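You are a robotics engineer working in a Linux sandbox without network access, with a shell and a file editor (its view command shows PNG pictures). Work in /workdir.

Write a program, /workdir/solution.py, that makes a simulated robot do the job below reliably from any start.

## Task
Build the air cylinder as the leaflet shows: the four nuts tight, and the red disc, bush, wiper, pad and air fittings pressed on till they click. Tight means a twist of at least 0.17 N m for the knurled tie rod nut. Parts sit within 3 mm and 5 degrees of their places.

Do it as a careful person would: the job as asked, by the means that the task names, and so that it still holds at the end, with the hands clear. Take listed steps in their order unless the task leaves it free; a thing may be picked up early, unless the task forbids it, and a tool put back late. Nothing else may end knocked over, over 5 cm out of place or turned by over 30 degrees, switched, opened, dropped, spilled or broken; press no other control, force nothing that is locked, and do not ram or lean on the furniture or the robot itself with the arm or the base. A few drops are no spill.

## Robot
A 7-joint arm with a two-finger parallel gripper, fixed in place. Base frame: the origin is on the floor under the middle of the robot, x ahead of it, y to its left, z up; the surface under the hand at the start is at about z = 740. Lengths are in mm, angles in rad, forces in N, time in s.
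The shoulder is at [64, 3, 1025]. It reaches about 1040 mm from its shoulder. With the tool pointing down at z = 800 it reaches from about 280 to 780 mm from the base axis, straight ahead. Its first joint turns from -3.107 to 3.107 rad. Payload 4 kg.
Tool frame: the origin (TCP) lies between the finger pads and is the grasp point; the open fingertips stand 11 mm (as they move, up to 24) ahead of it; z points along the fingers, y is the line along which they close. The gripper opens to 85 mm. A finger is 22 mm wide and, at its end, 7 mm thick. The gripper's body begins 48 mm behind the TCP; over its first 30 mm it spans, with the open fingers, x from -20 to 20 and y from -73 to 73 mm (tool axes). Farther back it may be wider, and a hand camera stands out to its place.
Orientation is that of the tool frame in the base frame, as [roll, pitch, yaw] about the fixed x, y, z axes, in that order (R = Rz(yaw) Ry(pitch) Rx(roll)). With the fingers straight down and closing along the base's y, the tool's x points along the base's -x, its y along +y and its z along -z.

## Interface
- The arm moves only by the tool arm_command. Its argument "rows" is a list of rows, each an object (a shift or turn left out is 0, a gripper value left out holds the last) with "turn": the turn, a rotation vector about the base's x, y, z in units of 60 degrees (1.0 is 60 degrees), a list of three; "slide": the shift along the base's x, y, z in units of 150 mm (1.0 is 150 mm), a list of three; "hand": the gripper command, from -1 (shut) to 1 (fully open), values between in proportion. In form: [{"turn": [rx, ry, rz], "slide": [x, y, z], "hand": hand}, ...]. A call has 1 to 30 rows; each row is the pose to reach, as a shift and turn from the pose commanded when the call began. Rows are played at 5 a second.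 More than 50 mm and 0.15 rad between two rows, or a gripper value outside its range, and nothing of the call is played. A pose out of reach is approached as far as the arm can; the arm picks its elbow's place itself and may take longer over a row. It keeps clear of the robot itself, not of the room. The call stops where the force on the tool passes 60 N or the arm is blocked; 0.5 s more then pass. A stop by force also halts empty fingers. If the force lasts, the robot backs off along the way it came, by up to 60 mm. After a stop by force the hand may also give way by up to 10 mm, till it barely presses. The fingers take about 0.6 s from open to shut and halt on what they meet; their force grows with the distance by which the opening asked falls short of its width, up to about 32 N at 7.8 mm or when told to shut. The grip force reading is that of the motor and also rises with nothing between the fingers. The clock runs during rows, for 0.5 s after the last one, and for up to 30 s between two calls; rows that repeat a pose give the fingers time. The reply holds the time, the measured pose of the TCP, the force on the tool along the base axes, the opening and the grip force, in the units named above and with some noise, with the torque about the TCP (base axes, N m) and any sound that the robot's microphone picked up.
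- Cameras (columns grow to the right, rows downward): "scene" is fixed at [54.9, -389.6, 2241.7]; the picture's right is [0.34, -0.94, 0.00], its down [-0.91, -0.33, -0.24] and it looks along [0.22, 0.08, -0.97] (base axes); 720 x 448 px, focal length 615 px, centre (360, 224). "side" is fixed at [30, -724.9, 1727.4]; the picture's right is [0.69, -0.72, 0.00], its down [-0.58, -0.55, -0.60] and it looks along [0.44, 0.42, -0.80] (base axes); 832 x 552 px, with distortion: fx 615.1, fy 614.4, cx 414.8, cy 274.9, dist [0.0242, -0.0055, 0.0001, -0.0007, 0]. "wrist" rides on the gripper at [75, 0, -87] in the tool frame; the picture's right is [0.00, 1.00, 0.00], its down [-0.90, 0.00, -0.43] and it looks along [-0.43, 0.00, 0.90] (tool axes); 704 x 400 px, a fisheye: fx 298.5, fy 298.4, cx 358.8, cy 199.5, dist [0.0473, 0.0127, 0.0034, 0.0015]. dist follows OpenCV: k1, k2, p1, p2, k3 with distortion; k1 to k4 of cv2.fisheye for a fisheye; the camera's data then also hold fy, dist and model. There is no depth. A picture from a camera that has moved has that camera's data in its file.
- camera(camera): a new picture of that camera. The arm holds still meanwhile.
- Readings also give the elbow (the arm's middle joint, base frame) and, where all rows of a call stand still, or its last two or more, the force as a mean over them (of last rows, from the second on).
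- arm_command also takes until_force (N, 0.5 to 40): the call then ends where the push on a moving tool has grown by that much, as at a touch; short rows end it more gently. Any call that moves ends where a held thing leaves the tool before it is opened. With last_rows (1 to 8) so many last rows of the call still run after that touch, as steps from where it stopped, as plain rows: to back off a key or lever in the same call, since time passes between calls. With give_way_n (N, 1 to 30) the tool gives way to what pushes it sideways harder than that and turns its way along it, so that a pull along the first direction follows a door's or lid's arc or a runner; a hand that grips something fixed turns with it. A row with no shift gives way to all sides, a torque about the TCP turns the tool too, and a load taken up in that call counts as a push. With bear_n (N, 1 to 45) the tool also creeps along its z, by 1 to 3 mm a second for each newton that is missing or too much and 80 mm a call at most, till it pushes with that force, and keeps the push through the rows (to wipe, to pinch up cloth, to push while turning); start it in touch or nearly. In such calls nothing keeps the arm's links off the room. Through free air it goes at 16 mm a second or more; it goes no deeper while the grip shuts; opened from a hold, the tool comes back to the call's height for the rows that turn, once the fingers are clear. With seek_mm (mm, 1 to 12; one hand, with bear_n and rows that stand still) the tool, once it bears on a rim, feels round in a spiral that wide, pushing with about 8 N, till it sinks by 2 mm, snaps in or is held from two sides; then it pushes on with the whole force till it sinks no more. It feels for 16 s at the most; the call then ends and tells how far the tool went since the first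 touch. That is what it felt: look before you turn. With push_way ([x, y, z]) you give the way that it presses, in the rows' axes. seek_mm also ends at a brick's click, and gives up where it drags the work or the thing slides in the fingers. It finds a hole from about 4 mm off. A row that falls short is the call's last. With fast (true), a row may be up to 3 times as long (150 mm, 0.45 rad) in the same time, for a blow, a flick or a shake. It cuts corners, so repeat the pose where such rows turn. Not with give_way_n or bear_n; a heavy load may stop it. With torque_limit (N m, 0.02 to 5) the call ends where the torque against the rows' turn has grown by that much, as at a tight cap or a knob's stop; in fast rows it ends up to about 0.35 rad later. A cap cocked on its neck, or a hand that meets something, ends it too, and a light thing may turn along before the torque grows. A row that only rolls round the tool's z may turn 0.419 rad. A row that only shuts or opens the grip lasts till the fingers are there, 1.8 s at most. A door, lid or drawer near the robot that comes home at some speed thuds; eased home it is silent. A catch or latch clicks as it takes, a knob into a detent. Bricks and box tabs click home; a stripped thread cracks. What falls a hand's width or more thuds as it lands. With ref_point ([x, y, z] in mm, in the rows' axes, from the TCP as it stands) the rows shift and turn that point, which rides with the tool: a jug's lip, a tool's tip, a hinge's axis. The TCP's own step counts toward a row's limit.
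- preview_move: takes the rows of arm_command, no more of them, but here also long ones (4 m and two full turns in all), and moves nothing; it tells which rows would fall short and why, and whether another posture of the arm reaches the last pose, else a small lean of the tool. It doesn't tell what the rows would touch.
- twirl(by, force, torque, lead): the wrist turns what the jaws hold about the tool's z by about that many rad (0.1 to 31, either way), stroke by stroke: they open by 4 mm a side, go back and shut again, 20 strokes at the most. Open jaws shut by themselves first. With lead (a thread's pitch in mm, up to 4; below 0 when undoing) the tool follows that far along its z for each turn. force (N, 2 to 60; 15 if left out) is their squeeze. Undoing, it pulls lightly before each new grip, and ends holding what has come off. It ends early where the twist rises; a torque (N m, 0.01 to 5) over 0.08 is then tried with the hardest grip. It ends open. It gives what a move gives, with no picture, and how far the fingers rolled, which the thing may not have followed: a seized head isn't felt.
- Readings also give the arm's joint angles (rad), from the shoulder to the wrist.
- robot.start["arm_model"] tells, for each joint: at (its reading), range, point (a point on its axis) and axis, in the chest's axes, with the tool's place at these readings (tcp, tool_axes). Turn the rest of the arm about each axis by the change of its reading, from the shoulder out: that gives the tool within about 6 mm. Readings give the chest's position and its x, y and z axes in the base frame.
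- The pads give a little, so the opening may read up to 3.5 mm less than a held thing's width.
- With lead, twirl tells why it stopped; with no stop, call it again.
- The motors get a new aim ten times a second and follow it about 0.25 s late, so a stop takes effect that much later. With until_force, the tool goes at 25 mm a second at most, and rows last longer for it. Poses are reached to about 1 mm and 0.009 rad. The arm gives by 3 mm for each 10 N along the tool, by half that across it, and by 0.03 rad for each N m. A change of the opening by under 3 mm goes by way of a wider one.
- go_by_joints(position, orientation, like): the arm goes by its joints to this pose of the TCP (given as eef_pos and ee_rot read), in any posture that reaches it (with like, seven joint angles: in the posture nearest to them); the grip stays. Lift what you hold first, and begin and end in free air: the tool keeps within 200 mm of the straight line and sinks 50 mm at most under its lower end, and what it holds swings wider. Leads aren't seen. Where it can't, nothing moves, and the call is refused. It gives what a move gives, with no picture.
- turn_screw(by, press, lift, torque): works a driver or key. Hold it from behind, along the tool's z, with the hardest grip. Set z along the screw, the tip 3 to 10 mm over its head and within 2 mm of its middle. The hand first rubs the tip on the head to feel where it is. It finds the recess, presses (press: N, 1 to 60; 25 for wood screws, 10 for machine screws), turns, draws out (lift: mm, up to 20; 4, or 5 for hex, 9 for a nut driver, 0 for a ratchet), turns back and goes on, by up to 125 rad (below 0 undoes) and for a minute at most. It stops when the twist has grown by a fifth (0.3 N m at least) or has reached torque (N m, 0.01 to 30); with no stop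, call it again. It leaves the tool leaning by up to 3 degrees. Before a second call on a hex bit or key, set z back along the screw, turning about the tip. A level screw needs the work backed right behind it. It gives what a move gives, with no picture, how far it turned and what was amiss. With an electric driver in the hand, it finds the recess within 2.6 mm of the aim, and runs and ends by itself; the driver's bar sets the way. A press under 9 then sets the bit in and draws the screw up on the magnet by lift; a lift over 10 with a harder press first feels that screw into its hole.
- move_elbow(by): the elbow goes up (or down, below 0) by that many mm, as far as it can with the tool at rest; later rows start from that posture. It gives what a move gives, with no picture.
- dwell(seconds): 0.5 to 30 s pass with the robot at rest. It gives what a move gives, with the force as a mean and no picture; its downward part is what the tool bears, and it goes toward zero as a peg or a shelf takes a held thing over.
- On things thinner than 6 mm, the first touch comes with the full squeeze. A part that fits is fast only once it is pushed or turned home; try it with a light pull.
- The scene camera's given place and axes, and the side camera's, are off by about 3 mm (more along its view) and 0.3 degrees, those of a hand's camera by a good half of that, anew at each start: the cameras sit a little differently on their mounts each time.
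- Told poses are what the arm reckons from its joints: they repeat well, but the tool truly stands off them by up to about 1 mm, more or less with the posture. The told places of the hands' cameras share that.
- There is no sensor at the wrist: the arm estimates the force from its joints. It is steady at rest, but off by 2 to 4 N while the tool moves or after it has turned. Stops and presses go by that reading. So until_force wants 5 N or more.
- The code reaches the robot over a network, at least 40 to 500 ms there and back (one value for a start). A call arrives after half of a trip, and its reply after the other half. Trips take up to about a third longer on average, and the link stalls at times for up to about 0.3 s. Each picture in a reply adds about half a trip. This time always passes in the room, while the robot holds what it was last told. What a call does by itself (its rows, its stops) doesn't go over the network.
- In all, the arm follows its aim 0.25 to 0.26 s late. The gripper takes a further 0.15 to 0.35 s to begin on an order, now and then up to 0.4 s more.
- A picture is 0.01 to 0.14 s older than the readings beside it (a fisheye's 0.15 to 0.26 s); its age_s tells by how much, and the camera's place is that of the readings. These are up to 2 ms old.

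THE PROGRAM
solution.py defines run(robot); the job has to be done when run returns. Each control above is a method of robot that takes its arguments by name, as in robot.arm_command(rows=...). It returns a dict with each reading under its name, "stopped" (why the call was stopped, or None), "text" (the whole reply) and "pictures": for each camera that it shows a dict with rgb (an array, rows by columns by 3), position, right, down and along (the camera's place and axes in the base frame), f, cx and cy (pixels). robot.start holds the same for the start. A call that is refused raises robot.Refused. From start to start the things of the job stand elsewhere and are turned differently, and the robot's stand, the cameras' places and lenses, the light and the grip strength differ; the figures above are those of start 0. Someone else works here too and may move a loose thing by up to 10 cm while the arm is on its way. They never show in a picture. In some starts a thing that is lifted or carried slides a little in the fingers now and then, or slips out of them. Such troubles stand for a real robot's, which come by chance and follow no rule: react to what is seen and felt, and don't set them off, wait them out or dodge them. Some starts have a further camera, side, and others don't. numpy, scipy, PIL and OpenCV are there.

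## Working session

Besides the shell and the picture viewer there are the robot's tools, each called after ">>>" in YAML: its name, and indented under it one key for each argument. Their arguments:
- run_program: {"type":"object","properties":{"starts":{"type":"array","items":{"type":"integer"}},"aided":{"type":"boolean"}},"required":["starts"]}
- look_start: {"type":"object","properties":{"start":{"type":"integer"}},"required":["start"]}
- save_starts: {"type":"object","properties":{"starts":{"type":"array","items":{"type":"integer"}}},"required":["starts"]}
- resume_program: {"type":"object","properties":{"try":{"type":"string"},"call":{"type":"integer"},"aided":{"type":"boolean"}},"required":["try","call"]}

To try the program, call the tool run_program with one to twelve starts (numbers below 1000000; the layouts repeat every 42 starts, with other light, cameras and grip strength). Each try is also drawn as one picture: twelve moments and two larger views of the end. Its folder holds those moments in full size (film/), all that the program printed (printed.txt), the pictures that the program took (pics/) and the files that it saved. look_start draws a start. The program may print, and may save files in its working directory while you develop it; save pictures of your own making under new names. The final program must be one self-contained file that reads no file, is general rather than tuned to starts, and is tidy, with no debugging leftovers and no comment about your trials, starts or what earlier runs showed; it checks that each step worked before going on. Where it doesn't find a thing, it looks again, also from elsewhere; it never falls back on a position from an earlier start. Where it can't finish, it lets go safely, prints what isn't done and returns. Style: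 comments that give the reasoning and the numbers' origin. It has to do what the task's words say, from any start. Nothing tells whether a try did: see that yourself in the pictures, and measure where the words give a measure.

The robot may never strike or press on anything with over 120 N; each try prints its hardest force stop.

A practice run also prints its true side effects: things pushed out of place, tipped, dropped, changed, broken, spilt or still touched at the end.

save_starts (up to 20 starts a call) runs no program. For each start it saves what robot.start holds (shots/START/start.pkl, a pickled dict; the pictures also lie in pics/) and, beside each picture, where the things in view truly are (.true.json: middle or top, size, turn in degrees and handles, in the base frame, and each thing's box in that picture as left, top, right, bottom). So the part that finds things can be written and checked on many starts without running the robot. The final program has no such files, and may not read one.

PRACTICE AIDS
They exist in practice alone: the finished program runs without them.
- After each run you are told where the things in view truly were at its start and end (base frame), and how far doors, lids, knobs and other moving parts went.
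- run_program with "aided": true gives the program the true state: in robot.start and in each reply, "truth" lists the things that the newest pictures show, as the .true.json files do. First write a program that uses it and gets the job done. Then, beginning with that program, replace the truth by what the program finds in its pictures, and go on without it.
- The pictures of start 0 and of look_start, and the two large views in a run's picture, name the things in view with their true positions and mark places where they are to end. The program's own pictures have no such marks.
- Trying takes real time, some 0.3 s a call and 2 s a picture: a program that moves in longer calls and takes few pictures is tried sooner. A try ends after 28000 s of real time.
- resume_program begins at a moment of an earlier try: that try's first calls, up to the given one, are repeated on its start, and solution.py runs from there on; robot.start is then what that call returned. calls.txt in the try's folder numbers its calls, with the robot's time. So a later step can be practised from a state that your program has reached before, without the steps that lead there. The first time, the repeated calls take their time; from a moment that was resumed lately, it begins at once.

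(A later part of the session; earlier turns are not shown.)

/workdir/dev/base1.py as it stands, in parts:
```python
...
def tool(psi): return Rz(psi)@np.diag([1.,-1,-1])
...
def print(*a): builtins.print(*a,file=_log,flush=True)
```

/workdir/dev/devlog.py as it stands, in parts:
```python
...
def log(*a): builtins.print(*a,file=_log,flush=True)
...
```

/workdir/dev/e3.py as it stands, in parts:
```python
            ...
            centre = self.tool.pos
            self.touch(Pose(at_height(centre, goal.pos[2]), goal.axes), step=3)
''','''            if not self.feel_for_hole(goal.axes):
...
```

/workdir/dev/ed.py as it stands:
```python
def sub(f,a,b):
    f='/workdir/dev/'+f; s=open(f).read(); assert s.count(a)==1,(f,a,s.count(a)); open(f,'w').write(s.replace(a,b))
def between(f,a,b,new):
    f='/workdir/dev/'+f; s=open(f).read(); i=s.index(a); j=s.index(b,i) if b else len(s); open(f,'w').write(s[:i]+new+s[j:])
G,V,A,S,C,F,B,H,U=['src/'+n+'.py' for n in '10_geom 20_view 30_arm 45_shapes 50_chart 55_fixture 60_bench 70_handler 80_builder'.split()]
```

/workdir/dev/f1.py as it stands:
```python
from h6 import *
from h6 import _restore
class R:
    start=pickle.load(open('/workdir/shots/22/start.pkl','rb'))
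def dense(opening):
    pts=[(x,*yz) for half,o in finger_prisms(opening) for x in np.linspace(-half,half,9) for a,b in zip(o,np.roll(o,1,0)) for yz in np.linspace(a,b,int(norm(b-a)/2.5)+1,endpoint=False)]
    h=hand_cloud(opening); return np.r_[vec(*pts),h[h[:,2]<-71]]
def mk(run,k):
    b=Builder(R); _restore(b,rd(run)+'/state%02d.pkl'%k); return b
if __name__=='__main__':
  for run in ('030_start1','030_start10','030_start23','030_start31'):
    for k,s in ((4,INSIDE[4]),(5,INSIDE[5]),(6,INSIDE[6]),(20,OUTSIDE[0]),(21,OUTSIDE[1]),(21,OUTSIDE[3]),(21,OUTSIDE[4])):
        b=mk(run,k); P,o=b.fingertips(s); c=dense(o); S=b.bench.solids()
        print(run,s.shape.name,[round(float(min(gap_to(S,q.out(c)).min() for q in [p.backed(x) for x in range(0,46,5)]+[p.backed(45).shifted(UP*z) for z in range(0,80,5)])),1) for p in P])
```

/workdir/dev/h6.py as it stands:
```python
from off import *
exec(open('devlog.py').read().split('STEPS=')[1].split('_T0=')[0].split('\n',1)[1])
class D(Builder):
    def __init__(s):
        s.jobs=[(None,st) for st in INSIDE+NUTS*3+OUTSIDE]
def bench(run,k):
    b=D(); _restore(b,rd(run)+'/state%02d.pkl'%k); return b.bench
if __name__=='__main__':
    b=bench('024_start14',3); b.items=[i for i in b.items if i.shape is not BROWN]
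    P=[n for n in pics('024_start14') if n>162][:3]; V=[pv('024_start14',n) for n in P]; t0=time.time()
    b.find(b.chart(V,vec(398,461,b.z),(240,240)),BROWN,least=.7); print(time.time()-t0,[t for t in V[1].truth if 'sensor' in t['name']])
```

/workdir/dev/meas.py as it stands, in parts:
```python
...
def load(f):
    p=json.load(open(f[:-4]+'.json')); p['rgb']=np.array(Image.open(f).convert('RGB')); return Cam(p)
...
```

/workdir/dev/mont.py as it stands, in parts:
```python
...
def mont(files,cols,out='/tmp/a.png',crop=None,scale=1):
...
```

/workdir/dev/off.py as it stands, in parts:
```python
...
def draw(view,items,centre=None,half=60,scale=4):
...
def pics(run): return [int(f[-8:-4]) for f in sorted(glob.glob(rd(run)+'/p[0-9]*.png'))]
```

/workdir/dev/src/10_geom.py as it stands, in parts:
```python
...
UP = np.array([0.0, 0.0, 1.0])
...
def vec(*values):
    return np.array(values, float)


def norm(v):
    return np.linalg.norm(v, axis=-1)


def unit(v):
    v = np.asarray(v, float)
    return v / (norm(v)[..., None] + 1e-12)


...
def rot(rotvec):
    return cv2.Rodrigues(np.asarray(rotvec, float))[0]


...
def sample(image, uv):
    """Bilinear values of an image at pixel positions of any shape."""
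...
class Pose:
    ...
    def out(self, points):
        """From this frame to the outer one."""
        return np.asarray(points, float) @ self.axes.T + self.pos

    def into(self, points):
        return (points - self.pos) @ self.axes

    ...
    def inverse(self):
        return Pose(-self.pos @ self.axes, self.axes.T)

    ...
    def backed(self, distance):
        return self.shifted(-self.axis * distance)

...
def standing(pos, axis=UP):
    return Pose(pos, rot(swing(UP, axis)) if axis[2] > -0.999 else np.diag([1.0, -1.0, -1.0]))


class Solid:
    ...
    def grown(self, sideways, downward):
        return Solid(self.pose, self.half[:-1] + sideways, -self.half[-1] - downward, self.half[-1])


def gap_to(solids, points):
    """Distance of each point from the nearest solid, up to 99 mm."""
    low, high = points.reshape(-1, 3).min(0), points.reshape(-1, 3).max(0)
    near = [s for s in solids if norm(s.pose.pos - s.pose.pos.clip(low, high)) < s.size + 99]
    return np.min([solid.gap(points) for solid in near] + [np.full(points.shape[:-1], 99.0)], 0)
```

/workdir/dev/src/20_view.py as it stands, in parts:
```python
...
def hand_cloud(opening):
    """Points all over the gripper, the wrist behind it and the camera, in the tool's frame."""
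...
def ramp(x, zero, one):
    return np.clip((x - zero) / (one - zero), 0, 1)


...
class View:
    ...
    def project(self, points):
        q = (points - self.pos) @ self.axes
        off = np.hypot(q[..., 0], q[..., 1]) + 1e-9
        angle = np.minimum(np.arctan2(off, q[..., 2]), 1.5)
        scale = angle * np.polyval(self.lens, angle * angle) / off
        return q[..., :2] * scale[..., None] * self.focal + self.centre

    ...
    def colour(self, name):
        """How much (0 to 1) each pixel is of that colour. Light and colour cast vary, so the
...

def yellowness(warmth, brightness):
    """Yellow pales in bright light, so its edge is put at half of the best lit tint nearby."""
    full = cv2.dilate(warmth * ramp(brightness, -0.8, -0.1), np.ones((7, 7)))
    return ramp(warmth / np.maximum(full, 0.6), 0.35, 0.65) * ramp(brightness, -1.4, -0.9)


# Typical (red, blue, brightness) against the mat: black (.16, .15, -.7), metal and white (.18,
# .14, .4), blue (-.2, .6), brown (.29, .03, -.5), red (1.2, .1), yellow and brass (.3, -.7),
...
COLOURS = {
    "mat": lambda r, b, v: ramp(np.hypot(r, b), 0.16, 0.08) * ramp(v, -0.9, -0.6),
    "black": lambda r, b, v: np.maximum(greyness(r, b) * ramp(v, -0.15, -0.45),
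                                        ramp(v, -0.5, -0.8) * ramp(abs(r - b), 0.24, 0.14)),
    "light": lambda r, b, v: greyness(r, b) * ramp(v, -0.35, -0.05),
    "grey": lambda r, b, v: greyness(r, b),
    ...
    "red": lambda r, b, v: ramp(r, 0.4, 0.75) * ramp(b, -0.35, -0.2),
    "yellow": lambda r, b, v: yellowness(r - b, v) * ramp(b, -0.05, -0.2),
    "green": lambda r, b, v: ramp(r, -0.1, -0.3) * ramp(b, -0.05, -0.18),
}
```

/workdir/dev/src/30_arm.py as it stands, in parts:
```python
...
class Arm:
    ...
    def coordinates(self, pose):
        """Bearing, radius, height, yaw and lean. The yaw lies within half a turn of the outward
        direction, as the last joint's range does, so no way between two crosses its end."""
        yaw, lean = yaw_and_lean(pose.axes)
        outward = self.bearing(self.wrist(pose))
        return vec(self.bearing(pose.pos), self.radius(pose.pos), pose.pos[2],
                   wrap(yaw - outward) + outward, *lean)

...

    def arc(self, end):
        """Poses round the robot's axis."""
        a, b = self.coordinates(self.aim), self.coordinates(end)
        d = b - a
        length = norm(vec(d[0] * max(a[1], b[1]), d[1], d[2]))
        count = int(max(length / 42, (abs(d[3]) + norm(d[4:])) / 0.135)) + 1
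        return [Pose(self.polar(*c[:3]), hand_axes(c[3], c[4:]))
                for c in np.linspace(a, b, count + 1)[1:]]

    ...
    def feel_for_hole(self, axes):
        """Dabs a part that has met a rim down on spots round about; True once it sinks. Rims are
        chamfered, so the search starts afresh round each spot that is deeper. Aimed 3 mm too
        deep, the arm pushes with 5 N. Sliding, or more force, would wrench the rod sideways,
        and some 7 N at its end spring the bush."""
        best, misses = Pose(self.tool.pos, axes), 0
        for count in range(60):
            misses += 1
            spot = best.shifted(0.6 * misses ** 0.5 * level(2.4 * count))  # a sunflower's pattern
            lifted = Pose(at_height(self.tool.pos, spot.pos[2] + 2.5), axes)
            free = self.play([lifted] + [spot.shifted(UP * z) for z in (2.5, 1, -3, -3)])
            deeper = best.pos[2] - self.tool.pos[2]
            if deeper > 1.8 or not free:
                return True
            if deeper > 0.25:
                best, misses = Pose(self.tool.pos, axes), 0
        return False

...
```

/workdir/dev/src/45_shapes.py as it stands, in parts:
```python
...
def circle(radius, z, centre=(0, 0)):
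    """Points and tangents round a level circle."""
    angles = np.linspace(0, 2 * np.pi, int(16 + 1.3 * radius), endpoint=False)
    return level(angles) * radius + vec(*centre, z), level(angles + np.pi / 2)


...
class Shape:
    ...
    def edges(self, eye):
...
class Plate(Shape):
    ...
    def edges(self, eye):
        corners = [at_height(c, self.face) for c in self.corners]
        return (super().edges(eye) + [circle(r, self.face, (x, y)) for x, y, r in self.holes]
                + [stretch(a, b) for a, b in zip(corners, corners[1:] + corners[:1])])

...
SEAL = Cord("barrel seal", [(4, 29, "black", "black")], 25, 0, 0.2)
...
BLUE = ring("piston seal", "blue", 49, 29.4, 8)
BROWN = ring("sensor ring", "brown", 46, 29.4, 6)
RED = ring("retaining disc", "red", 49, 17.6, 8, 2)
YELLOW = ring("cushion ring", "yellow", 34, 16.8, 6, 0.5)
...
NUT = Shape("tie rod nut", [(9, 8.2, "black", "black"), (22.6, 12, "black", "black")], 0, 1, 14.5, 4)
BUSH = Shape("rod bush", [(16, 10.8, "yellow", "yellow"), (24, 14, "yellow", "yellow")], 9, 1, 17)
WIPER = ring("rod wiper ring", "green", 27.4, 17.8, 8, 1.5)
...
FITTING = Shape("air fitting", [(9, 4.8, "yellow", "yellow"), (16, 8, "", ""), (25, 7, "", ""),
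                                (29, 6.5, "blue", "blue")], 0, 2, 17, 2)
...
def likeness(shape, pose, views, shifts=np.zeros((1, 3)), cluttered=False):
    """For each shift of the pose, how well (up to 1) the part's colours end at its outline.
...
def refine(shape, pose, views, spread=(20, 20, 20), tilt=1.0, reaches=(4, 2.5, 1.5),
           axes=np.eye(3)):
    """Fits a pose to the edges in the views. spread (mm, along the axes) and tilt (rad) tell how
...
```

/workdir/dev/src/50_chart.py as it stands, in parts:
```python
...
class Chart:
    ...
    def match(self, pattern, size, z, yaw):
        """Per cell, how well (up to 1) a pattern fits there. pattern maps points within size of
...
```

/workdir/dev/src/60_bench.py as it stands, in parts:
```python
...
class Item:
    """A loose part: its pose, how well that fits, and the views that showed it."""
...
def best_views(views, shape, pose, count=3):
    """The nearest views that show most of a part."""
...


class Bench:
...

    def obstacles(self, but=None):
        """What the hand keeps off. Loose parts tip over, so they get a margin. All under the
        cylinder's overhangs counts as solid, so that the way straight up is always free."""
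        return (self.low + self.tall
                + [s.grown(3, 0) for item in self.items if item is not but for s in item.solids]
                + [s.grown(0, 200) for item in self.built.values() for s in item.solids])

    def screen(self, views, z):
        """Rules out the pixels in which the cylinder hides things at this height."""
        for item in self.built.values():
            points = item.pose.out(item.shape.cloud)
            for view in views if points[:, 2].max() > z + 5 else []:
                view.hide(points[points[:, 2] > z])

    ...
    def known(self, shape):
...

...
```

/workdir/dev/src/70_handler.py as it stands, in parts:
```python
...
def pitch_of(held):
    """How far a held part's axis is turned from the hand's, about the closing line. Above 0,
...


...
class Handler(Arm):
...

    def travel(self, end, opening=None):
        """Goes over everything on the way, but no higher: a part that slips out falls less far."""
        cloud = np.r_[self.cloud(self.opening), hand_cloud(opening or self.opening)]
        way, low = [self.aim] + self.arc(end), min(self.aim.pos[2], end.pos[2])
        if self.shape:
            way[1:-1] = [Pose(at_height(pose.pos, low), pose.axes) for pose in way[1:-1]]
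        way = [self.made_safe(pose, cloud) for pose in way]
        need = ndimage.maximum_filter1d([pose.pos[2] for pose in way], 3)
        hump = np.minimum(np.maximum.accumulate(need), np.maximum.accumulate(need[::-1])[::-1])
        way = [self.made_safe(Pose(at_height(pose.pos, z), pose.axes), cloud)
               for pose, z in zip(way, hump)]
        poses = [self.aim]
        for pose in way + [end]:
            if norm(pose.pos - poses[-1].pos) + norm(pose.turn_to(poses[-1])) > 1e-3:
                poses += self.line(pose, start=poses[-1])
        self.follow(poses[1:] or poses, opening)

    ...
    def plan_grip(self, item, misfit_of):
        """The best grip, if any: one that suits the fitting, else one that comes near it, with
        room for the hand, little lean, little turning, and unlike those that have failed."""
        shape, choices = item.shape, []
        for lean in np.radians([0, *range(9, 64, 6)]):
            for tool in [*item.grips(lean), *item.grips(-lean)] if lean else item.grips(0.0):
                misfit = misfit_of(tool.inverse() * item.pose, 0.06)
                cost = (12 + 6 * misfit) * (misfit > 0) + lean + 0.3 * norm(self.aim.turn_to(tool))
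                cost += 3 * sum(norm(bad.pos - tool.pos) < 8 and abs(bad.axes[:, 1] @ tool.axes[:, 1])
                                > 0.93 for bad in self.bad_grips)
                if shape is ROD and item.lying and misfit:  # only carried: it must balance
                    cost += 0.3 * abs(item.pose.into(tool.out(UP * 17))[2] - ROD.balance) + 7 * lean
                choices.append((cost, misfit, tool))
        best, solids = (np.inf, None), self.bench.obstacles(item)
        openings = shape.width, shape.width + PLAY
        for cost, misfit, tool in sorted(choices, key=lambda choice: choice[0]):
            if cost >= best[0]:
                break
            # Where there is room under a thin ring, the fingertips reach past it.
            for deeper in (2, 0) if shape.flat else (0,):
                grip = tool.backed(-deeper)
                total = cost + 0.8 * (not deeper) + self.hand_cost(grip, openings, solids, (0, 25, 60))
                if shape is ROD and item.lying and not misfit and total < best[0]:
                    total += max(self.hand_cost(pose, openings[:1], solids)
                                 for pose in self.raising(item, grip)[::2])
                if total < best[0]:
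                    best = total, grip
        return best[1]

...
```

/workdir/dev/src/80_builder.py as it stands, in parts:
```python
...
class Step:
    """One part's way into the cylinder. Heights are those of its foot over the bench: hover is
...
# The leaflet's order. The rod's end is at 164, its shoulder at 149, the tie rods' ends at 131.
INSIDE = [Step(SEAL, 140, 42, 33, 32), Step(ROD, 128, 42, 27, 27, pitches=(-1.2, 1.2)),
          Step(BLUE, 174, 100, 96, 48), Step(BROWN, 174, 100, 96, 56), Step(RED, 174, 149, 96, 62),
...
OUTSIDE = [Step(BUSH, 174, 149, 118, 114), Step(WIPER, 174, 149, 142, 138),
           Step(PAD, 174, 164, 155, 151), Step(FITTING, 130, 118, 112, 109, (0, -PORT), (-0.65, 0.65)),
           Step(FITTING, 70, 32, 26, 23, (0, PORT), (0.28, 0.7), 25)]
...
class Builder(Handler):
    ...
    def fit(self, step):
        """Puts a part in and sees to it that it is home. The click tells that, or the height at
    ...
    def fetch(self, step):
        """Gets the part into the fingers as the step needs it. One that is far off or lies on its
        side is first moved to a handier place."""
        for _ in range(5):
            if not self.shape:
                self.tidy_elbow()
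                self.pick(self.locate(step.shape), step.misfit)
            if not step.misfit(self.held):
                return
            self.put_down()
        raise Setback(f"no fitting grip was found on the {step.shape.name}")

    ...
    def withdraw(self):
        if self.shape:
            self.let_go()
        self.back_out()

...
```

```bash
cd /workdir/dev; cat > e4.py <<'E'
from ed import *
sub(U,'Step(SEAL, 140, 42, 33, 32)','Step(SEAL, 140, 42, 35, 32)')
sub(A,'''            if deeper > 1.8 or not free:
''','''            if deeper > 1.8 or not free or norm((self.tool.pos - spot.pos)[:2]) > 2:
''')
sub(A,'''round about; True once it sinks. Rims are
        chamfered, so the search starts afresh round each spot that is deeper. Aimed 3 mm too
        deep, the arm pushes with 5 N. Sliding, or more force, would wrench the rod sideways,
        and some 7 N at its end spring the bush."""''','''round about; True once it sinks or is
        caught. Rims are chamfered, so the search starts afresh round each spot that is deeper.
        Aimed 3 mm too deep, the arm pushes with 5 N. Sliding would wrench the rod sideways, and
        some 7 N at its end spring the bush."""''')
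sub(U,'''        for _ in range(5):
            log('  foot''','''        for force in (6, 6, 6, 9, 12, 12):
            log('  foot''')
sub(U,'''goal.pos[2]), goal.axes), step=3)''','''goal.pos[2]), goal.axes), force, 3)''')
sub(S,'[(16, 10.8, "yellow", "yellow"), (24, 14, "yellow", "yellow")]','[(16, 10.8, "brass", "brass"), (24, 14, "brass", "brass")]')
sub(V,'''def yellowness(warmth, brightness):
    """Yellow pales in bright light, so its edge is put at half of the best lit tint nearby."""
    full = cv2.dilate(warmth * ramp(brightness, -0.8, -0.1), np.ones((7, 7)))
    return ramp(warmth / np.maximum(full, 0.6), 0.35, 0.65) * ramp(brightness, -1.4, -0.9)
''','''def yellowness(r, b, v):
    """Yellow pales in bright light, so its edge is put at half of the best lit tint nearby."""
    full = np.maximum(cv2.dilate((r - b) * ramp(v, -0.8, -0.1), np.ones((7, 7))), 0.6)
    return ramp((r - b) / full, 0.35, 0.65) * ramp(v, -1.4, -0.9) * ramp(b, -0.05, -0.2)


def brassiness(r, b, v):
    """Brass may mirror a lamp, so a glare that lies between yellow pixels counts as well."""
    yellow, disc = yellowness(r, b, v), cv2.getStructuringElement(cv2.MORPH_ELLIPSE, (17, 17))
    return np.maximum(yellow, cv2.morphologyEx(yellow, cv2.MORPH_CLOSE, disc) * ramp(v, 0.1, 0.25))
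''')
sub(V,'''    "yellow": lambda r, b, v: yellowness(r - b, v) * ramp(b, -0.05, -0.2),
''','''    "yellow": yellowness,
    "brass": brassiness,
''')
between(B,'    def obstacles(','    def screen','''    def obstacles(self, but=None, under=200):
        """What the hand keeps off. Loose parts tip over, so they get a margin. So much room under
        the cylinder's overhangs counts as solid, so that the way straight up is always free."""
        return (self.low + self.tall
                + [s.grown(3, 0) for item in self.items if item is not but for s in item.solids]
                + [s.grown(0, under) for item in self.built.values() for s in item.solids])

''')
sub(H,'''        best, solids = (np.inf, None), self.bench.obstacles(item)
''','''        best, solids = (np.inf, None), self.bench.obstacles(item, 0)
''')
between(H,'    def travel(','        if self.shape:\n            way[1:-1]','''    def drawn_out(self, pose, cloud):
        """The pose, drawn back along the fingers until the cloud is under no overhang."""
        for _ in range(12):
            gaps = [gap_to(self.bench.obstacles(under=z), pose.out(cloud)) for z in (0, 200)]
            if not np.any((gaps[1] < 4) & (gaps[0] > gaps[1] + 10)):
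                break
            pose = pose.backed(10)
        return pose

    def travel(self, end, opening=None):
        """Goes over everything on the way, but no higher: a part that slips out falls less far."""
        cloud = np.r_[self.cloud(self.opening), hand_cloud(opening or self.opening)]
        first, last = (self.drawn_out(pose, cloud) for pose in (self.aim, end))
        way, low = [first] + self.arc(last, first), min(first.pos[2], last.pos[2])
''')
sub(H,'''        for pose in way + [end]:
''','''        for pose in [first, *way, last, end]:
''')
sub(A,'''    def arc(self, end):''','''    def arc(self, end, start=None):''')
sub(A,'''a, b = self.coordinates(self.aim), self.coordinates(end)''','''a, b = self.coordinates(start or self.aim), self.coordinates(end)''')
E
python e4.py
cat > t3.py <<'E'
from f1 import *
b=mk('038_start11',23)
for it in b.bench.known(FITTING):
  for s in OUTSIDE[3:]:
    g=b.plan_grip(it,s.misfit); print(b.bench.fixture.into(it.middle), g and pitch_of(g.inverse()*it.pose), g and norm(b.drawn_out(g,hand_cloud(26)).pos-g.pos))
for y in (-50,-58,-66):
  for x in (0,20,45):
    it=Item(FITTING,b.bench.fixture*Pose([x,y,10]),[]); b.bench.items=[it]; g=b.plan_grip(it,s.misfit); print(x,y,g and round(pitch_of(g.inverse()*it.pose),2), g and round(norm(b.drawn_out(g,hand_cloud(26)).pos-g.pos)),end='; ')
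print()
for run in sorted(glob.glob('/workdir/runs/038*')):
    run=run.split('/')[-1]; b=mk(run+'/' if 0 else run,20); it=b.bench.known(BUSH)[0]; out=[]
    for n in [n for n in pics(run) if pickle.load(open(rd(run)+'/p%04d.pkl'%n,'rb'))['step']==12][:5]:
        v=pv(run,n)
        if v.held: out.append('held %.2f'%likeness(BUSH,v.tool*v.held,[v],cluttered=True)[0])
        else: f=b.bench.fit(BUSH,it.pose,[v]); out.append('%.2f(%.1f)'%(f.score,norm(f.middle-it.middle)))
    print(run,out)
E
python t3.py
```

```text
[-139.99 -161.79   14.5 ] 3.069848391719616e-22 0.0
[-139.99 -161.79   14.5 ] 0.36651914291880927 0.0
[  5.29 -76.05  24.5 ] 0.3665191429188092 50.00000000000011
[  5.29 -76.05  24.5 ] 0.3665191429188092 50.00000000000011
0 -50 0.68 70; 20 -50 0.79 70; 45 -50 0.47 10; 0 -58 0.58 60; 20 -58 0.58 60; 45 -58 0.58 10; 0 -66 0.58 60; 20 -66 0.58 50; 45 -66 0.37 20; 
038_start0 ['0.32(2.6)', '0.66(1.1)', 'held 0.57']
038_start11 ['0.41(3.2)', '0.64(0.8)', 'held 0.87']
038_start14 ['0.35(2.4)', '0.73(0.4)', 'held 0.84']
038_start2 ['0.35(2.4)', '0.60(0.3)', 'held 0.75']
038_start3 ['0.29(2.7)', '0.60(0.5)', 'held 0.81']
038_start31 ['0.60(0.5)', '0.61(1.2)', 'held 0.82']
038_start4 ['0.46(1.2)', '0.63(0.4)', '0.72(0.3)', '0.60(0.4)', '0.20(2.4)']
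038_start5 ['0.34(2.7)', '0.64(0.8)', 'held 0.72']
```

```bash
cd /workdir/dev; grep -h "recheck rod bush" ../runs/038*/log.txt | awk '{printf "%s:%s ",$4,$(NF-1)}'; cat > t4.py <<'E'
from f1 import *
ims=[]
for run in ('038_start0','038_start3','038_start4'):
    b=mk(run,20); it=b.bench.known(BUSH)[0]
    N=[n for n in pics(run) if pickle.load(open(rd(run)+'/p%04d.pkl'%n,'rb'))['step']==12]
    for n in (N[0],N[1] if run[-1]!='4' else N[4]):
        v=pv(run,n); ims.append(draw(v,[(BUSH,it.pose)],half=40,scale=3)); y=v.colour('yellow'); c=v.colour('brass'); v.rgb=np.stack([c,y,y],-1)*255; ims.append(draw(v,[],it.middle,half=40,scale=3))
mont(ims,4)
E
python t4.py
```

```text
1:0.32 2:0.61 1:0.41 2:0.67 1:0.35 2:0.71 1:0.36 2:0.60 1:0.30 2:0.54 1:0.60 2:0.63 1:0.34 1:0.13 1:0.38 1:0.34 2:0.61 
```

View /tmp/a.png

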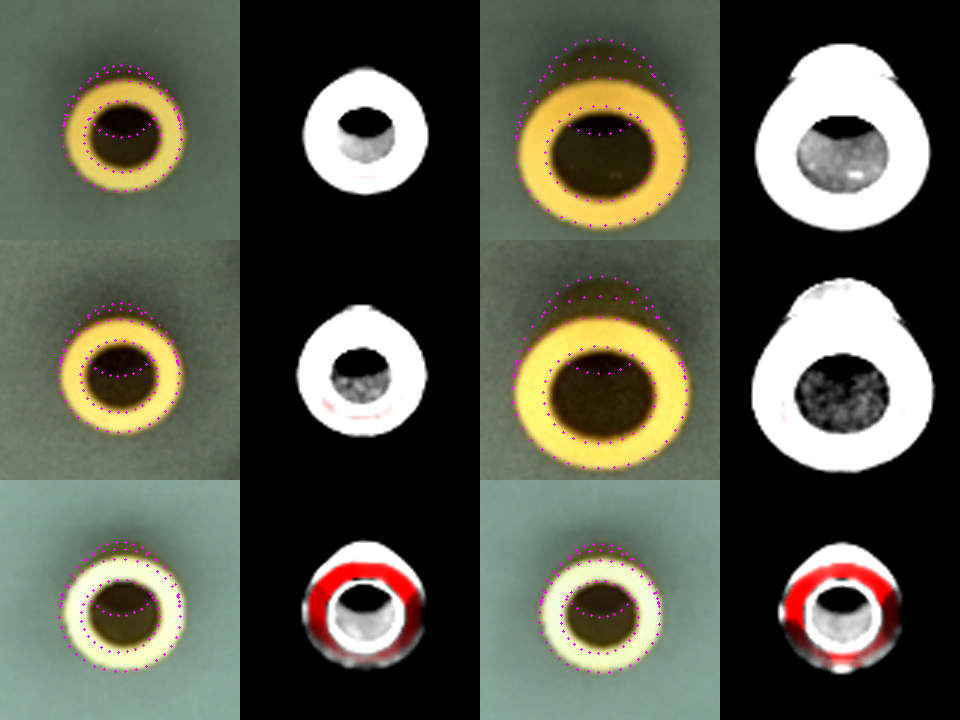

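```bash
cd /workdir/dev; cat > t5.py <<'E'
from f1 import *
def lin(r,b,v,lo=.35,hi=.65,floor=.3):
    c=np.exp(v)*(np.exp(r)-np.exp(b)); full=np.maximum(cv2.dilate(c,np.ones((7,7))),floor)
    return ramp(c/full,lo,hi)*ramp(b,-0.05,-0.2)
def glare(r,b,v): return ramp(v,.1,.3)*ramp(b,.07,0)*ramp(r-b,.1,.18)
VAR={'old':yellowness,'lin':lin,'lin+g':lambda r,b,v:np.maximum(lin(r,b,v),glare(r,b,v)),'lin2+g':lambda r,b,v:np.maximum(lin(r,b,v,.4,.6,.25),glare(r,b,v))}
for shape,name,k in ((BUSH,'rod bush',12),(YELLOW,'cushion ring',5)):
  res={n:{} for n in VAR}
  for run in sorted(glob.glob('/workdir/runs/03[08]*')):
    run=run.split('/')[-1]; P=[(n,pickle.load(open('/workdir/runs/'+run+'/p%04d.pkl'%n,'rb'))) for n in [int(f[-8:-4]) for f in sorted(glob.glob('/workdir/runs/'+run+'/p[0-9]*.png'))]]
    N=[n for n,p in P if p['step']==k and not p['held']][:2]; Hd=[n for n,p in P if p['step']==k and p['held']][:1]
    if not N: continue
    b=mk(run,0); m=dict(P)[N[0]]['mount']
    T=[t for t in dict(P)[N[0]]['truth'] if t['name']==name]
    if not T or T[0]['tilt']>1: continue
    pose=standing(vec(*T[0]['centre'])-UP*shape.height/2)
    S=best_views([lv('/workdir/runs/'+run+'/p%04d.png'%n,m) for n,_ in P[:13]],shape,pose)
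    sets={'survey':S,'far':[pv(run,N[0])],'near':[pv(run,N[-1])]}
    for vn,f in VAR.items():
        COLOURS['brass']=COLOURS['yellow']=f
        for sn,V in sets.items():
            for v in V: v._colours={}
            it=b.bench.fit(shape,pose,V); res[vn].setdefault(sn,[]).append((it.score,norm(it.pose.pos-pose.pos)))
        for n in Hd: v=pv(run,n); res[vn].setdefault('held',[]).append((likeness(shape,v.tool*v.held,[v],cluttered=True)[0],0))
  for vn in VAR: print(name,vn,' | '.join('%s n%d s %.2f min %.2f e %.1f max %.1f'%(sn,len(a),np.mean(a,0)[0],np.min(a,0)[0],np.mean(a,0)[1],np.max(a,0)[1]) for sn,a in res[vn].items()))
E
python t5.py
```

```text
rod bush old survey n12 s 0.68 min 0.61 e 0.8 max 1.3 | far n12 s 0.44 min 0.12 e 2.1 max 3.7 | near n12 s 0.58 min 0.00 e 1.5 max 6.8 | held n11 s 0.74 min 0.55 e 0.0 max 0.0
rod bush lin survey n12 s 0.73 min 0.62 e 0.8 max 1.3 | far n12 s 0.57 min 0.13 e 1.4 max 3.7 | near n12 s 0.60 min 0.00 e 1.5 max 6.8 | held n11 s 0.76 min 0.57 e 0.0 max 0.0
rod bush lin+g survey n12 s 0.73 min 0.62 e 0.8 max 1.3 | far n12 s 0.58 min 0.26 e 1.4 max 3.7 | near n12 s 0.60 min 0.00 e 1.5 max 6.8 | held n11 s 0.75 min 0.56 e 0.0 max 0.0
rod bush lin2+g survey n12 s 0.73 min 0.62 e 0.8 max 1.3 | far n12 s 0.60 min 0.25 e 1.0 max 3.3 | near n12 s 0.60 min 0.00 e 1.5 max 6.8 | held n11 s 0.75 min 0.56 e 0.0 max 0.0
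cushion ring old survey n12 s 0.85 min 0.66 e 1.0 max 2.0 | far n12 s 0.80 min 0.57 e 0.8 max 1.5 | near n12 s 0.86 min 0.80 e 0.8 max 1.9 | held n11 s 0.77 min 0.64 e 0.0 max 0.0
cushion ring lin survey n12 s 0.93 min 0.81 e 1.0 max 2.0 | far n12 s 0.86 min 0.73 e 0.8 max 1.5 | near n12 s 0.84 min 0.78 e 0.8 max 1.9 | held n11 s 0.81 min 0.67 e 0.0 max 0.0
cushion ring lin+g survey n12 s 0.93 min 0.81 e 1.0 max 2.0 | far n12 s 0.85 min 0.73 e 0.8 max 1.5 | near n12 s 0.84 min 0.78 e 0.8 max 1.9 | held n11 s 0.81 min 0.67 e 0.0 max 0.0
cushion ring lin2+g survey n12 s 0.94 min 0.83 e 1.0 max 2.0 | far n12 s 0.87 min 0.73 e 0.8 max 1.5 | near n12 s 0.85 min 0.78 e 0.8 max 1.9 | held n11 s 0.82 min 0.68 e 0.0 max 0.0
```

```bash
cd /workdir/dev; cat > t6.py <<'E'
exec(open('t5.py').read().split('for shape,name')[0])
COLOURS['brass']=VAR['lin2+g']
for run in ('038_start0','038_start3','038_start4','038_start5'):
    b=mk(run,20); it=b.bench.known(BUSH)[0]
    n=[n for n in pics(run) if pickle.load(open(rd(run)+'/p%04d.pkl'%n,'rb'))['step']==12][0]
    v=pv(run,n); p=refine(BUSH,it.pose,[v],(3,3,.01),1e-4); print(run,p.pos-it.pose.pos)
    R=np.arange(7,16.6,.5); v.colour('brass')
    print('r   ',R)
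    for nm,im in (('v',v._colours['tones'][2]),('brass',v.colour('brass'))):
        print(nm.ljust(5),np.array([sample(im,v.project(p.out(circle(r,24)[0]))).mean() for r in R]))
E
python t6.py
```

```text
038_start0 [ 0.54  0.13 -0.  ]
r    [ 7.   7.5  8.   8.5  9.   9.5 10.  10.5 11.  11.5 12.  12.5 13.  13.5 14.  14.5 15.  15.5 16.  16.5]
v     [-1.08 -0.71 -0.3   0.06  0.31  0.46  0.54  0.56  0.57  0.57  0.56  0.53  0.45  0.31  0.13 -0.05 -0.18 -0.24 -0.24 -0.22]
brass [0.06 0.33 0.72 0.96 1.   1.   1.   1.   1.   1.   1.   1.   0.99 0.92 0.66 0.28 0.05 0.   0.   0.  ]
038_start3 [ 0.16  0.11 -0.  ]
r    [ 7.   7.5  8.   8.5  9.   9.5 10.  10.5 11.  11.5 12.  12.5 13.  13.5 14.  14.5 15.  15.5 16.  16.5]
v     [-1.04 -0.65 -0.25  0.08  0.32  0.46  0.52  0.55  0.55  0.55  0.54  0.51  0.44  0.32  0.13 -0.07 -0.24 -0.33 -0.35 -0.34]
brass [0.27 0.65 0.92 0.99 1.   1.   1.   1.   1.   1.   1.   1.   1.   0.96 0.82 0.5  0.14 0.01 0.   0.  ]
038_start4 [ 0.35  1.16 -0.  ]
r    [ 7.   7.5  8.   8.5  9.   9.5 10.  10.5 11.  11.5 12.  12.5 13.  13.5 14.  14.5 15.  15.5 16.  16.5]
v     [-1.03 -0.75 -0.36 -0.02  0.21  0.33  0.38  0.39  0.39  0.39  0.39  0.37  0.33  0.23  0.06 -0.1  -0.21 -0.24 -0.23 -0.22]
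brass [0.96 0.99 0.99 0.92 0.89 0.98 1.   1.   1.   1.   1.   1.   0.97 0.85 0.71 0.53 0.3  0.17 0.11 0.06]
038_start5 [-0.19  0.28 -0.  ]
r    [ 7.   7.5  8.   8.5  9.   9.5 10.  10.5 11.  11.5 12.  12.5 13.  13.5 14.  14.5 15.  15.5 16.  16.5]
v     [-1.11 -0.72 -0.29  0.07  0.32  0.46  0.54  0.57  0.58  0.58  0.56  0.53  0.44  0.3   0.1  -0.09 -0.21 -0.26 -0.26 -0.24]
brass [0.05 0.29 0.7  0.95 1.   1.   1.   1.   1.   1.   1.   1.   1.   0.93 0.65 0.23 0.03 0.   0.   0.  ]
```

```bash
cd /workdir/dev; python - <<'E'
from ed import *
sub(S,'(24, 14, "brass", "brass")], 9, 1, 17)','(24, 14, "brass", "brass")], 8.3, 1, 17)')
s=open('t5.py').read()
i=s.index('VAR='); j=s.index('for shape,name')
s=s[:i]+'''def gated(r,b,v):
    y=np.maximum(lin(r,b,v,.4,.6,.25),glare(r,b,v))
    return y*ramp(v+3-cv2.dilate((v+3)*(y>.7),np.ones((7,7))),-.6,-.25)
def gated2(r,b,v):
    y=np.maximum(ramp(r-b,.2,.4)*ramp(b,-.05,-.2)*ramp(v,-1.4,-.9),glare(r,b,v))
    return y*ramp(v+3-cv2.dilate((v+3)*(y>.7),np.ones((7,7))),-.5,-.2)
VAR={'lin2+g':lambda r,b,v:np.maximum(lin(r,b,v,.4,.6,.25),glare(r,b,v)),'lin3+g':lambda r,b,v:np.maximum(lin(r,b,v,.45,.7,.25),glare(r,b,v)),'gated':gated,'gated2':gated2}
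'''+s[j:].replace("if not N: continue","if not N: continue\n    if not Hd: N=N[:1]")
open('t5.py','w').write(s)
E
python t5.py
```

```text
rod bush lin2+g survey n12 s 0.82 min 0.70 e 0.7 max 1.1 | far n12 s 0.73 min 0.60 e 0.8 max 1.5 | near n12 s 0.72 min 0.00 e 1.4 max 6.8 | held n11 s 0.76 min 0.61 e 0.0 max 0.0
rod bush lin3+g survey n12 s 0.81 min 0.71 e 0.7 max 1.1 | far n12 s 0.73 min 0.60 e 0.8 max 1.5 | near n12 s 0.72 min 0.00 e 1.4 max 6.8 | held n11 s 0.76 min 0.60 e 0.0 max 0.0
rod bush gated survey n12 s 0.83 min 0.78 e 0.7 max 1.1 | far n12 s 0.76 min 0.74 e 0.8 max 1.5 | near n12 s 0.76 min 0.00 e 1.4 max 6.8 | held n11 s 0.77 min 0.57 e 0.0 max 0.0
rod bush gated2 survey n12 s 0.83 min 0.77 e 0.7 max 1.1 | far n12 s 0.76 min 0.73 e 0.8 max 1.5 | near n12 s 0.76 min 0.00 e 1.4 max 6.8 | held n11 s 0.75 min 0.54 e 0.0 max 0.0
cushion ring lin2+g survey n12 s 0.94 min 0.83 e 1.0 max 2.0 | far n12 s 0.87 min 0.73 e 0.8 max 1.5 | near n12 s 0.85 min 0.78 e 0.8 max 1.9 | held n11 s 0.82 min 0.68 e 0.0 max 0.0
cushion ring lin3+g survey n12 s 0.93 min 0.89 e 1.0 max 2.0 | far n12 s 0.86 min 0.83 e 0.8 max 1.5 | near n12 s 0.82 min 0.76 e 0.8 max 1.9 | held n11 s 0.76 min 0.65 e 0.0 max 0.0
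cushion ring gated survey n12 s 0.91 min 0.83 e 1.0 max 2.0 | far n12 s 0.83 min 0.73 e 0.8 max 1.5 | near n12 s 0.81 min 0.75 e 0.7 max 1.4 | held n11 s 0.81 min 0.68 e 0.0 max 0.0
cushion ring gated2 survey n12 s 0.85 min 0.77 e 1.0 max 2.0 | far n12 s 0.75 min 0.67 e 0.8 max 1.5 | near n12 s 0.72 min 0.68 e 0.7 max 1.4 | held n11 s 0.85 min 0.72 e 0.0 max 0.0
```

```bash
cd /workdir/dev; python - <<'E'
from ed import *
sub(S,'[(16, 10.8, "brass", "brass"), (24, 14, "brass", "brass")]','[(16, 10.8, "yellow", "yellow"), (24, 14, "yellow", "yellow")]')
between(V,'def yellowness','# Typical (red','''def yellowness(r, b, v):
    """Yellow pales in bright light, brass nearly to white, and its tint bleeds over edges. So
    its edge is put where tint or brightness has fallen half way from the best nearby."""
    tint, nearby = np.exp(v) * (np.exp(r) - np.exp(b)), np.ones((7, 7))
    share = tint / np.maximum(cv2.dilate(tint, nearby), 0.25)
    yellow = np.maximum(ramp(share, 0.4, 0.6) * ramp(b, -0.05, -0.2),
                        ramp(v, 0.1, 0.3) * ramp(b, 0.07, 0) * ramp(r - b, 0.1, 0.18))
    return yellow * ramp(v - cv2.dilate(np.where(yellow > 0.7, v, -3), nearby), -0.6, -0.25)


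''')
sub(V,'''    "brass": brassiness,
''','')
E
cat > au.py <<'E'
import sys,glob,re,collections,numpy as np
R=collections.defaultdict(list);H=collections.defaultdict(list);F=collections.defaultdict(list);Se=collections.defaultdict(list)
for f in sum([glob.glob('/workdir/runs/%s*/log.txt'%a) for a in sys.argv[1:]],[]):
    first=True
    for l in open(f):
        if l.startswith('JOB'): first=False
        m=re.match(r'  recheck (\D+) (\d) .* s ([\d.]+) (\w+)',l)
        if m: R[m[1]].append((float(m[3]),m[4]=='True'))
        m=re.match(r'  hold (\D+) \|',l)
        if m: H[m[1]].append([float(x) for x in re.findall(r's=([-\d.]+)',l)])
        m=re.match(r'   find (\D+) (.*)',l)
        if m and first:
            s=[float(x.split('/')[0]) for x in m[2].split()]; c={'tie rod nut':4,'air fitting':2}.get(m[1],1); s+=[0]*5; F[m[1]].append((s[c-1],s[c]))
        m=re.match(r'  seen (\D+) .* s ([\d.]+)',l)
        if m: Se[m[1]].append(float(m[2]))
for k in R:
    r=np.array(R[k]);h=np.array(H[k]);f=np.array(F[k])
    print('%-16s find min %.2f rival %.2f | recheck mean %.2f min %.2f doubts %d | hold mean %.2f min %.2f rival lead max %.2f %.2f | seen min %.2f'%(k,f[:,0].min(),f[:,1].max(),r[:,0].mean(),r[:,0].min(),r[:,1].sum(),h[:,0].mean(),h[:,0].min(),(h[:,1]-h[:,0]).max(),(h[:,2]-h[:,0]).max(),min(Se[k] or [9])))
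E
python au.py 038; python det.py x
```

```text
barrel seal      find min 0.94 rival 0.93 | recheck mean 0.85 min 0.73 doubts 0 | hold mean 0.78 min 0.57 rival lead max -0.07 0.01 | seen min 0.65
piston rod       find min 0.75 rival 0.70 | recheck mean 0.57 min 0.42 doubts 0 | hold mean 0.61 min 0.47 rival lead max 0.18 0.19 | seen min 9.00
piston seal      find min 0.94 rival 0.92 | recheck mean 0.57 min 0.42 doubts 2 | hold mean 0.94 min 0.91 rival lead max -0.09 -0.28 | seen min 0.82
sensor ring      find min 1.24 rival 0.00 | recheck mean 0.84 min 0.72 doubts 0 | hold mean 0.92 min 0.90 rival lead max -0.11 -0.27 | seen min 0.54
retaining disc   find min 1.07 rival 0.00 | recheck mean 0.75 min 0.64 doubts 0 | hold mean 0.94 min 0.92 rival lead max -0.11 -0.29 | seen min 9.00
cushion ring     find min 1.03 rival 0.96 | recheck mean 0.83 min 0.60 doubts 0 | hold mean 0.84 min 0.70 rival lead max -0.11 -0.13 | seen min 0.79
cylinder barrel  find min 1.18 rival 0.00 | recheck mean 0.92 min 0.80 doubts 0 | hold mean 0.58 min 0.53 rival lead max -0.02 -0.11 | seen min 0.69
cylinder head    find min 1.01 rival 0.57 | recheck mean 0.84 min 0.76 doubts 0 | hold mean 0.88 min 0.84 rival lead max -0.11 -0.29 | seen min 9.00
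tie rod nut      find min 1.03 rival 0.93 | recheck mean 0.90 min 0.30 doubts 1 | hold mean 0.86 min 0.63 rival lead max -0.08 -0.21 | seen min 0.59
rod bush         find min 0.87 rival 0.61 | recheck mean 0.46 min 0.13 doubts 9 | hold mean 0.79 min 0.66 rival lead max -0.10 -0.13 | seen min 9.00
rod wiper ring   find min 1.05 rival 0.00 | recheck mean 0.68 min 0.57 doubts 0 | hold mean 0.62 min 0.42 rival lead max -0.11 -0.15 | seen min 9.00
pressure pad     find min 1.23 rival 0.00 | recheck mean 0.90 min 0.74 doubts 0 | hold mean 0.80 min 0.74 rival lead max -0.09 -0.24 | seen min 9.00
air fitting      find min 0.98 rival 0.71 | recheck mean 0.85 min 0.76 doubts 0 | hold mean 0.79 min 0.56 rival lead max -0.10 -0.14 | seen min 9.00
0 (4+21s) 17 
2 (3+9s) 17 
3 (3+24s) 17 
4 (4+14s) 17 piston rod e=[ 0.6 -2.9  0.8] tilt 99/99 s=0.49
5 (3+17s) 17 
7 (4+10s) 17 barrel seal e=[ 3.9 -2.3  1. ] tilt 0/7 s=0.75
10 (4+11s) 17 
11 (3+22s) 17 piston rod e=[-2.1  0.7  0.8] tilt 99/99 s=0.49; tie rod nut e=[0.  3.2 1. ] tilt 90/0 s=0.56
13 (3+9s) 17 
14 (4+10s) 17 
23 (4+19s) 17 
31 (3+19s) 17 
```

```bash
cd /workdir/dev; cat > t7.py <<'E'
from f1 import *
np.set_printoptions(precision=1)
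for shape,k in ((BLUE,2),(RED,4),(WIPER,13),(BROWN,3)):
  rows=[];sc=[]
  R=np.r_[shape.bore+np.arange(-2,1.6,.5),shape.radius+np.arange(-2,2.1,.5)]
  for run in ('038_start0','038_start3/'[:-1],'038_start2','038_start5','038_start14','038_start11'):
    b=mk(run,0); it=b.bench.known(shape)[0]
    N=[n for n in pics(run) if pickle.load(open(rd(run)+'/p%04d.pkl'%n,'rb'))['step']==k][:2]
    V=[pv(run,n) for n in N]; f=b.bench.fit(shape,it.pose,V); p=f.pose; v=V[0]; sc.append([likeness(shape,p,[w])[0] for w in V])
    side=unit(np.cross(p.axis,v.pos-p.pos))
    P=lambda r:[p.out(UP*(shape.height-1.5))+rot(p.axis*a)@side*r*s for s in (1,-1) for a in (-.2,0,.2)]
    c=v.colour(shape.bands[0][3])
    rows.append([[sample(im,v.project(np.array(P(r)))).mean() for r in R] for im in (c,v._colours['tones'][2])])
  print(shape.name,np.round(sc,2).T.tolist()); 
  for r in (R,*np.mean(rows,0)): print(' '.join('%5.2f'%x for x in r))
E
python t7.py
```

```text
piston seal [[0.58, 0.57, 0.58, 0.52, 0.49, 0.53], [0.67, 0.71, 0.59, 0.67, 0.54, 0.66]]
12.70 13.20 13.70 14.20 14.70 15.20 15.70 16.20 22.50 23.00 23.50 24.00 24.50 25.00 25.50 26.00 26.50
 0.25  0.58  0.87  0.98  1.00  1.00  1.00  1.00  1.00  1.00  1.00  0.99  0.96  0.74  0.31  0.05  0.00
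-0.69 -0.70 -0.66 -0.60 -0.50 -0.40 -0.31 -0.25 -0.23 -0.26 -0.30 -0.34 -0.34 -0.33 -0.30 -0.28 -0.24
retaining disc [[0.68, 0.74, 0.74, 0.77, 0.81, 0.74], [0.73, 0.78, 0.76, 0.81, 0.84, 0.88]]
 6.80  7.30  7.80  8.30  8.80  9.30  9.80 10.30 22.50 23.00 23.50 24.00 24.50 25.00 25.50 26.00 26.50
 0.33  0.70  0.91  1.00  1.00  1.00  1.00  1.00  1.00  1.00  1.00  0.94  0.66  0.21  0.02  0.00  0.00
-0.93 -0.98 -0.99 -0.95 -0.89 -0.80 -0.70 -0.63 -0.71 -0.77 -0.76 -0.65 -0.50 -0.38 -0.31 -0.27 -0.24
rod wiper ring [[0.64, 0.58, 0.69, 0.69, 0.72, 0.7], [0.7, 0.71, 0.82, 0.79, 0.76, 0.65]]
 6.90  7.40  7.90  8.40  8.90  9.40  9.90 10.40 11.70 12.20 12.70 13.20 13.70 14.20 14.70 15.20 15.70
 0.27  0.65  0.94  0.99  1.00  1.00  1.00  1.00  1.00  1.00  1.00  1.00  0.92  0.60  0.24  0.04  0.00
-0.66 -0.59 -0.47 -0.32 -0.17 -0.05  0.03  0.07  0.07  0.03 -0.02 -0.08 -0.13 -0.17 -0.20 -0.22 -0.21
sensor ring [[0.91, 0.87, 0.9, 0.88, 0.7, 0.89], [0.84, 0.85, 0.86, 0.82, 0.8, 0.88]]
12.70 13.20 13.70 14.20 14.70 15.20 15.70 16.20 21.00 21.50 22.00 22.50 23.00 23.50 24.00 24.50 25.00
 0.00  0.04  0.25  0.67  0.96  1.00  1.00  1.00  1.00  1.00  0.99  0.89  0.49  0.12  0.01  0.00  0.00
-0.39 -0.45 -0.54 -0.63 -0.66 -0.62 -0.55 -0.50 -0.47 -0.47 -0.46 -0.43 -0.36 -0.29 -0.23 -0.20 -0.18
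```

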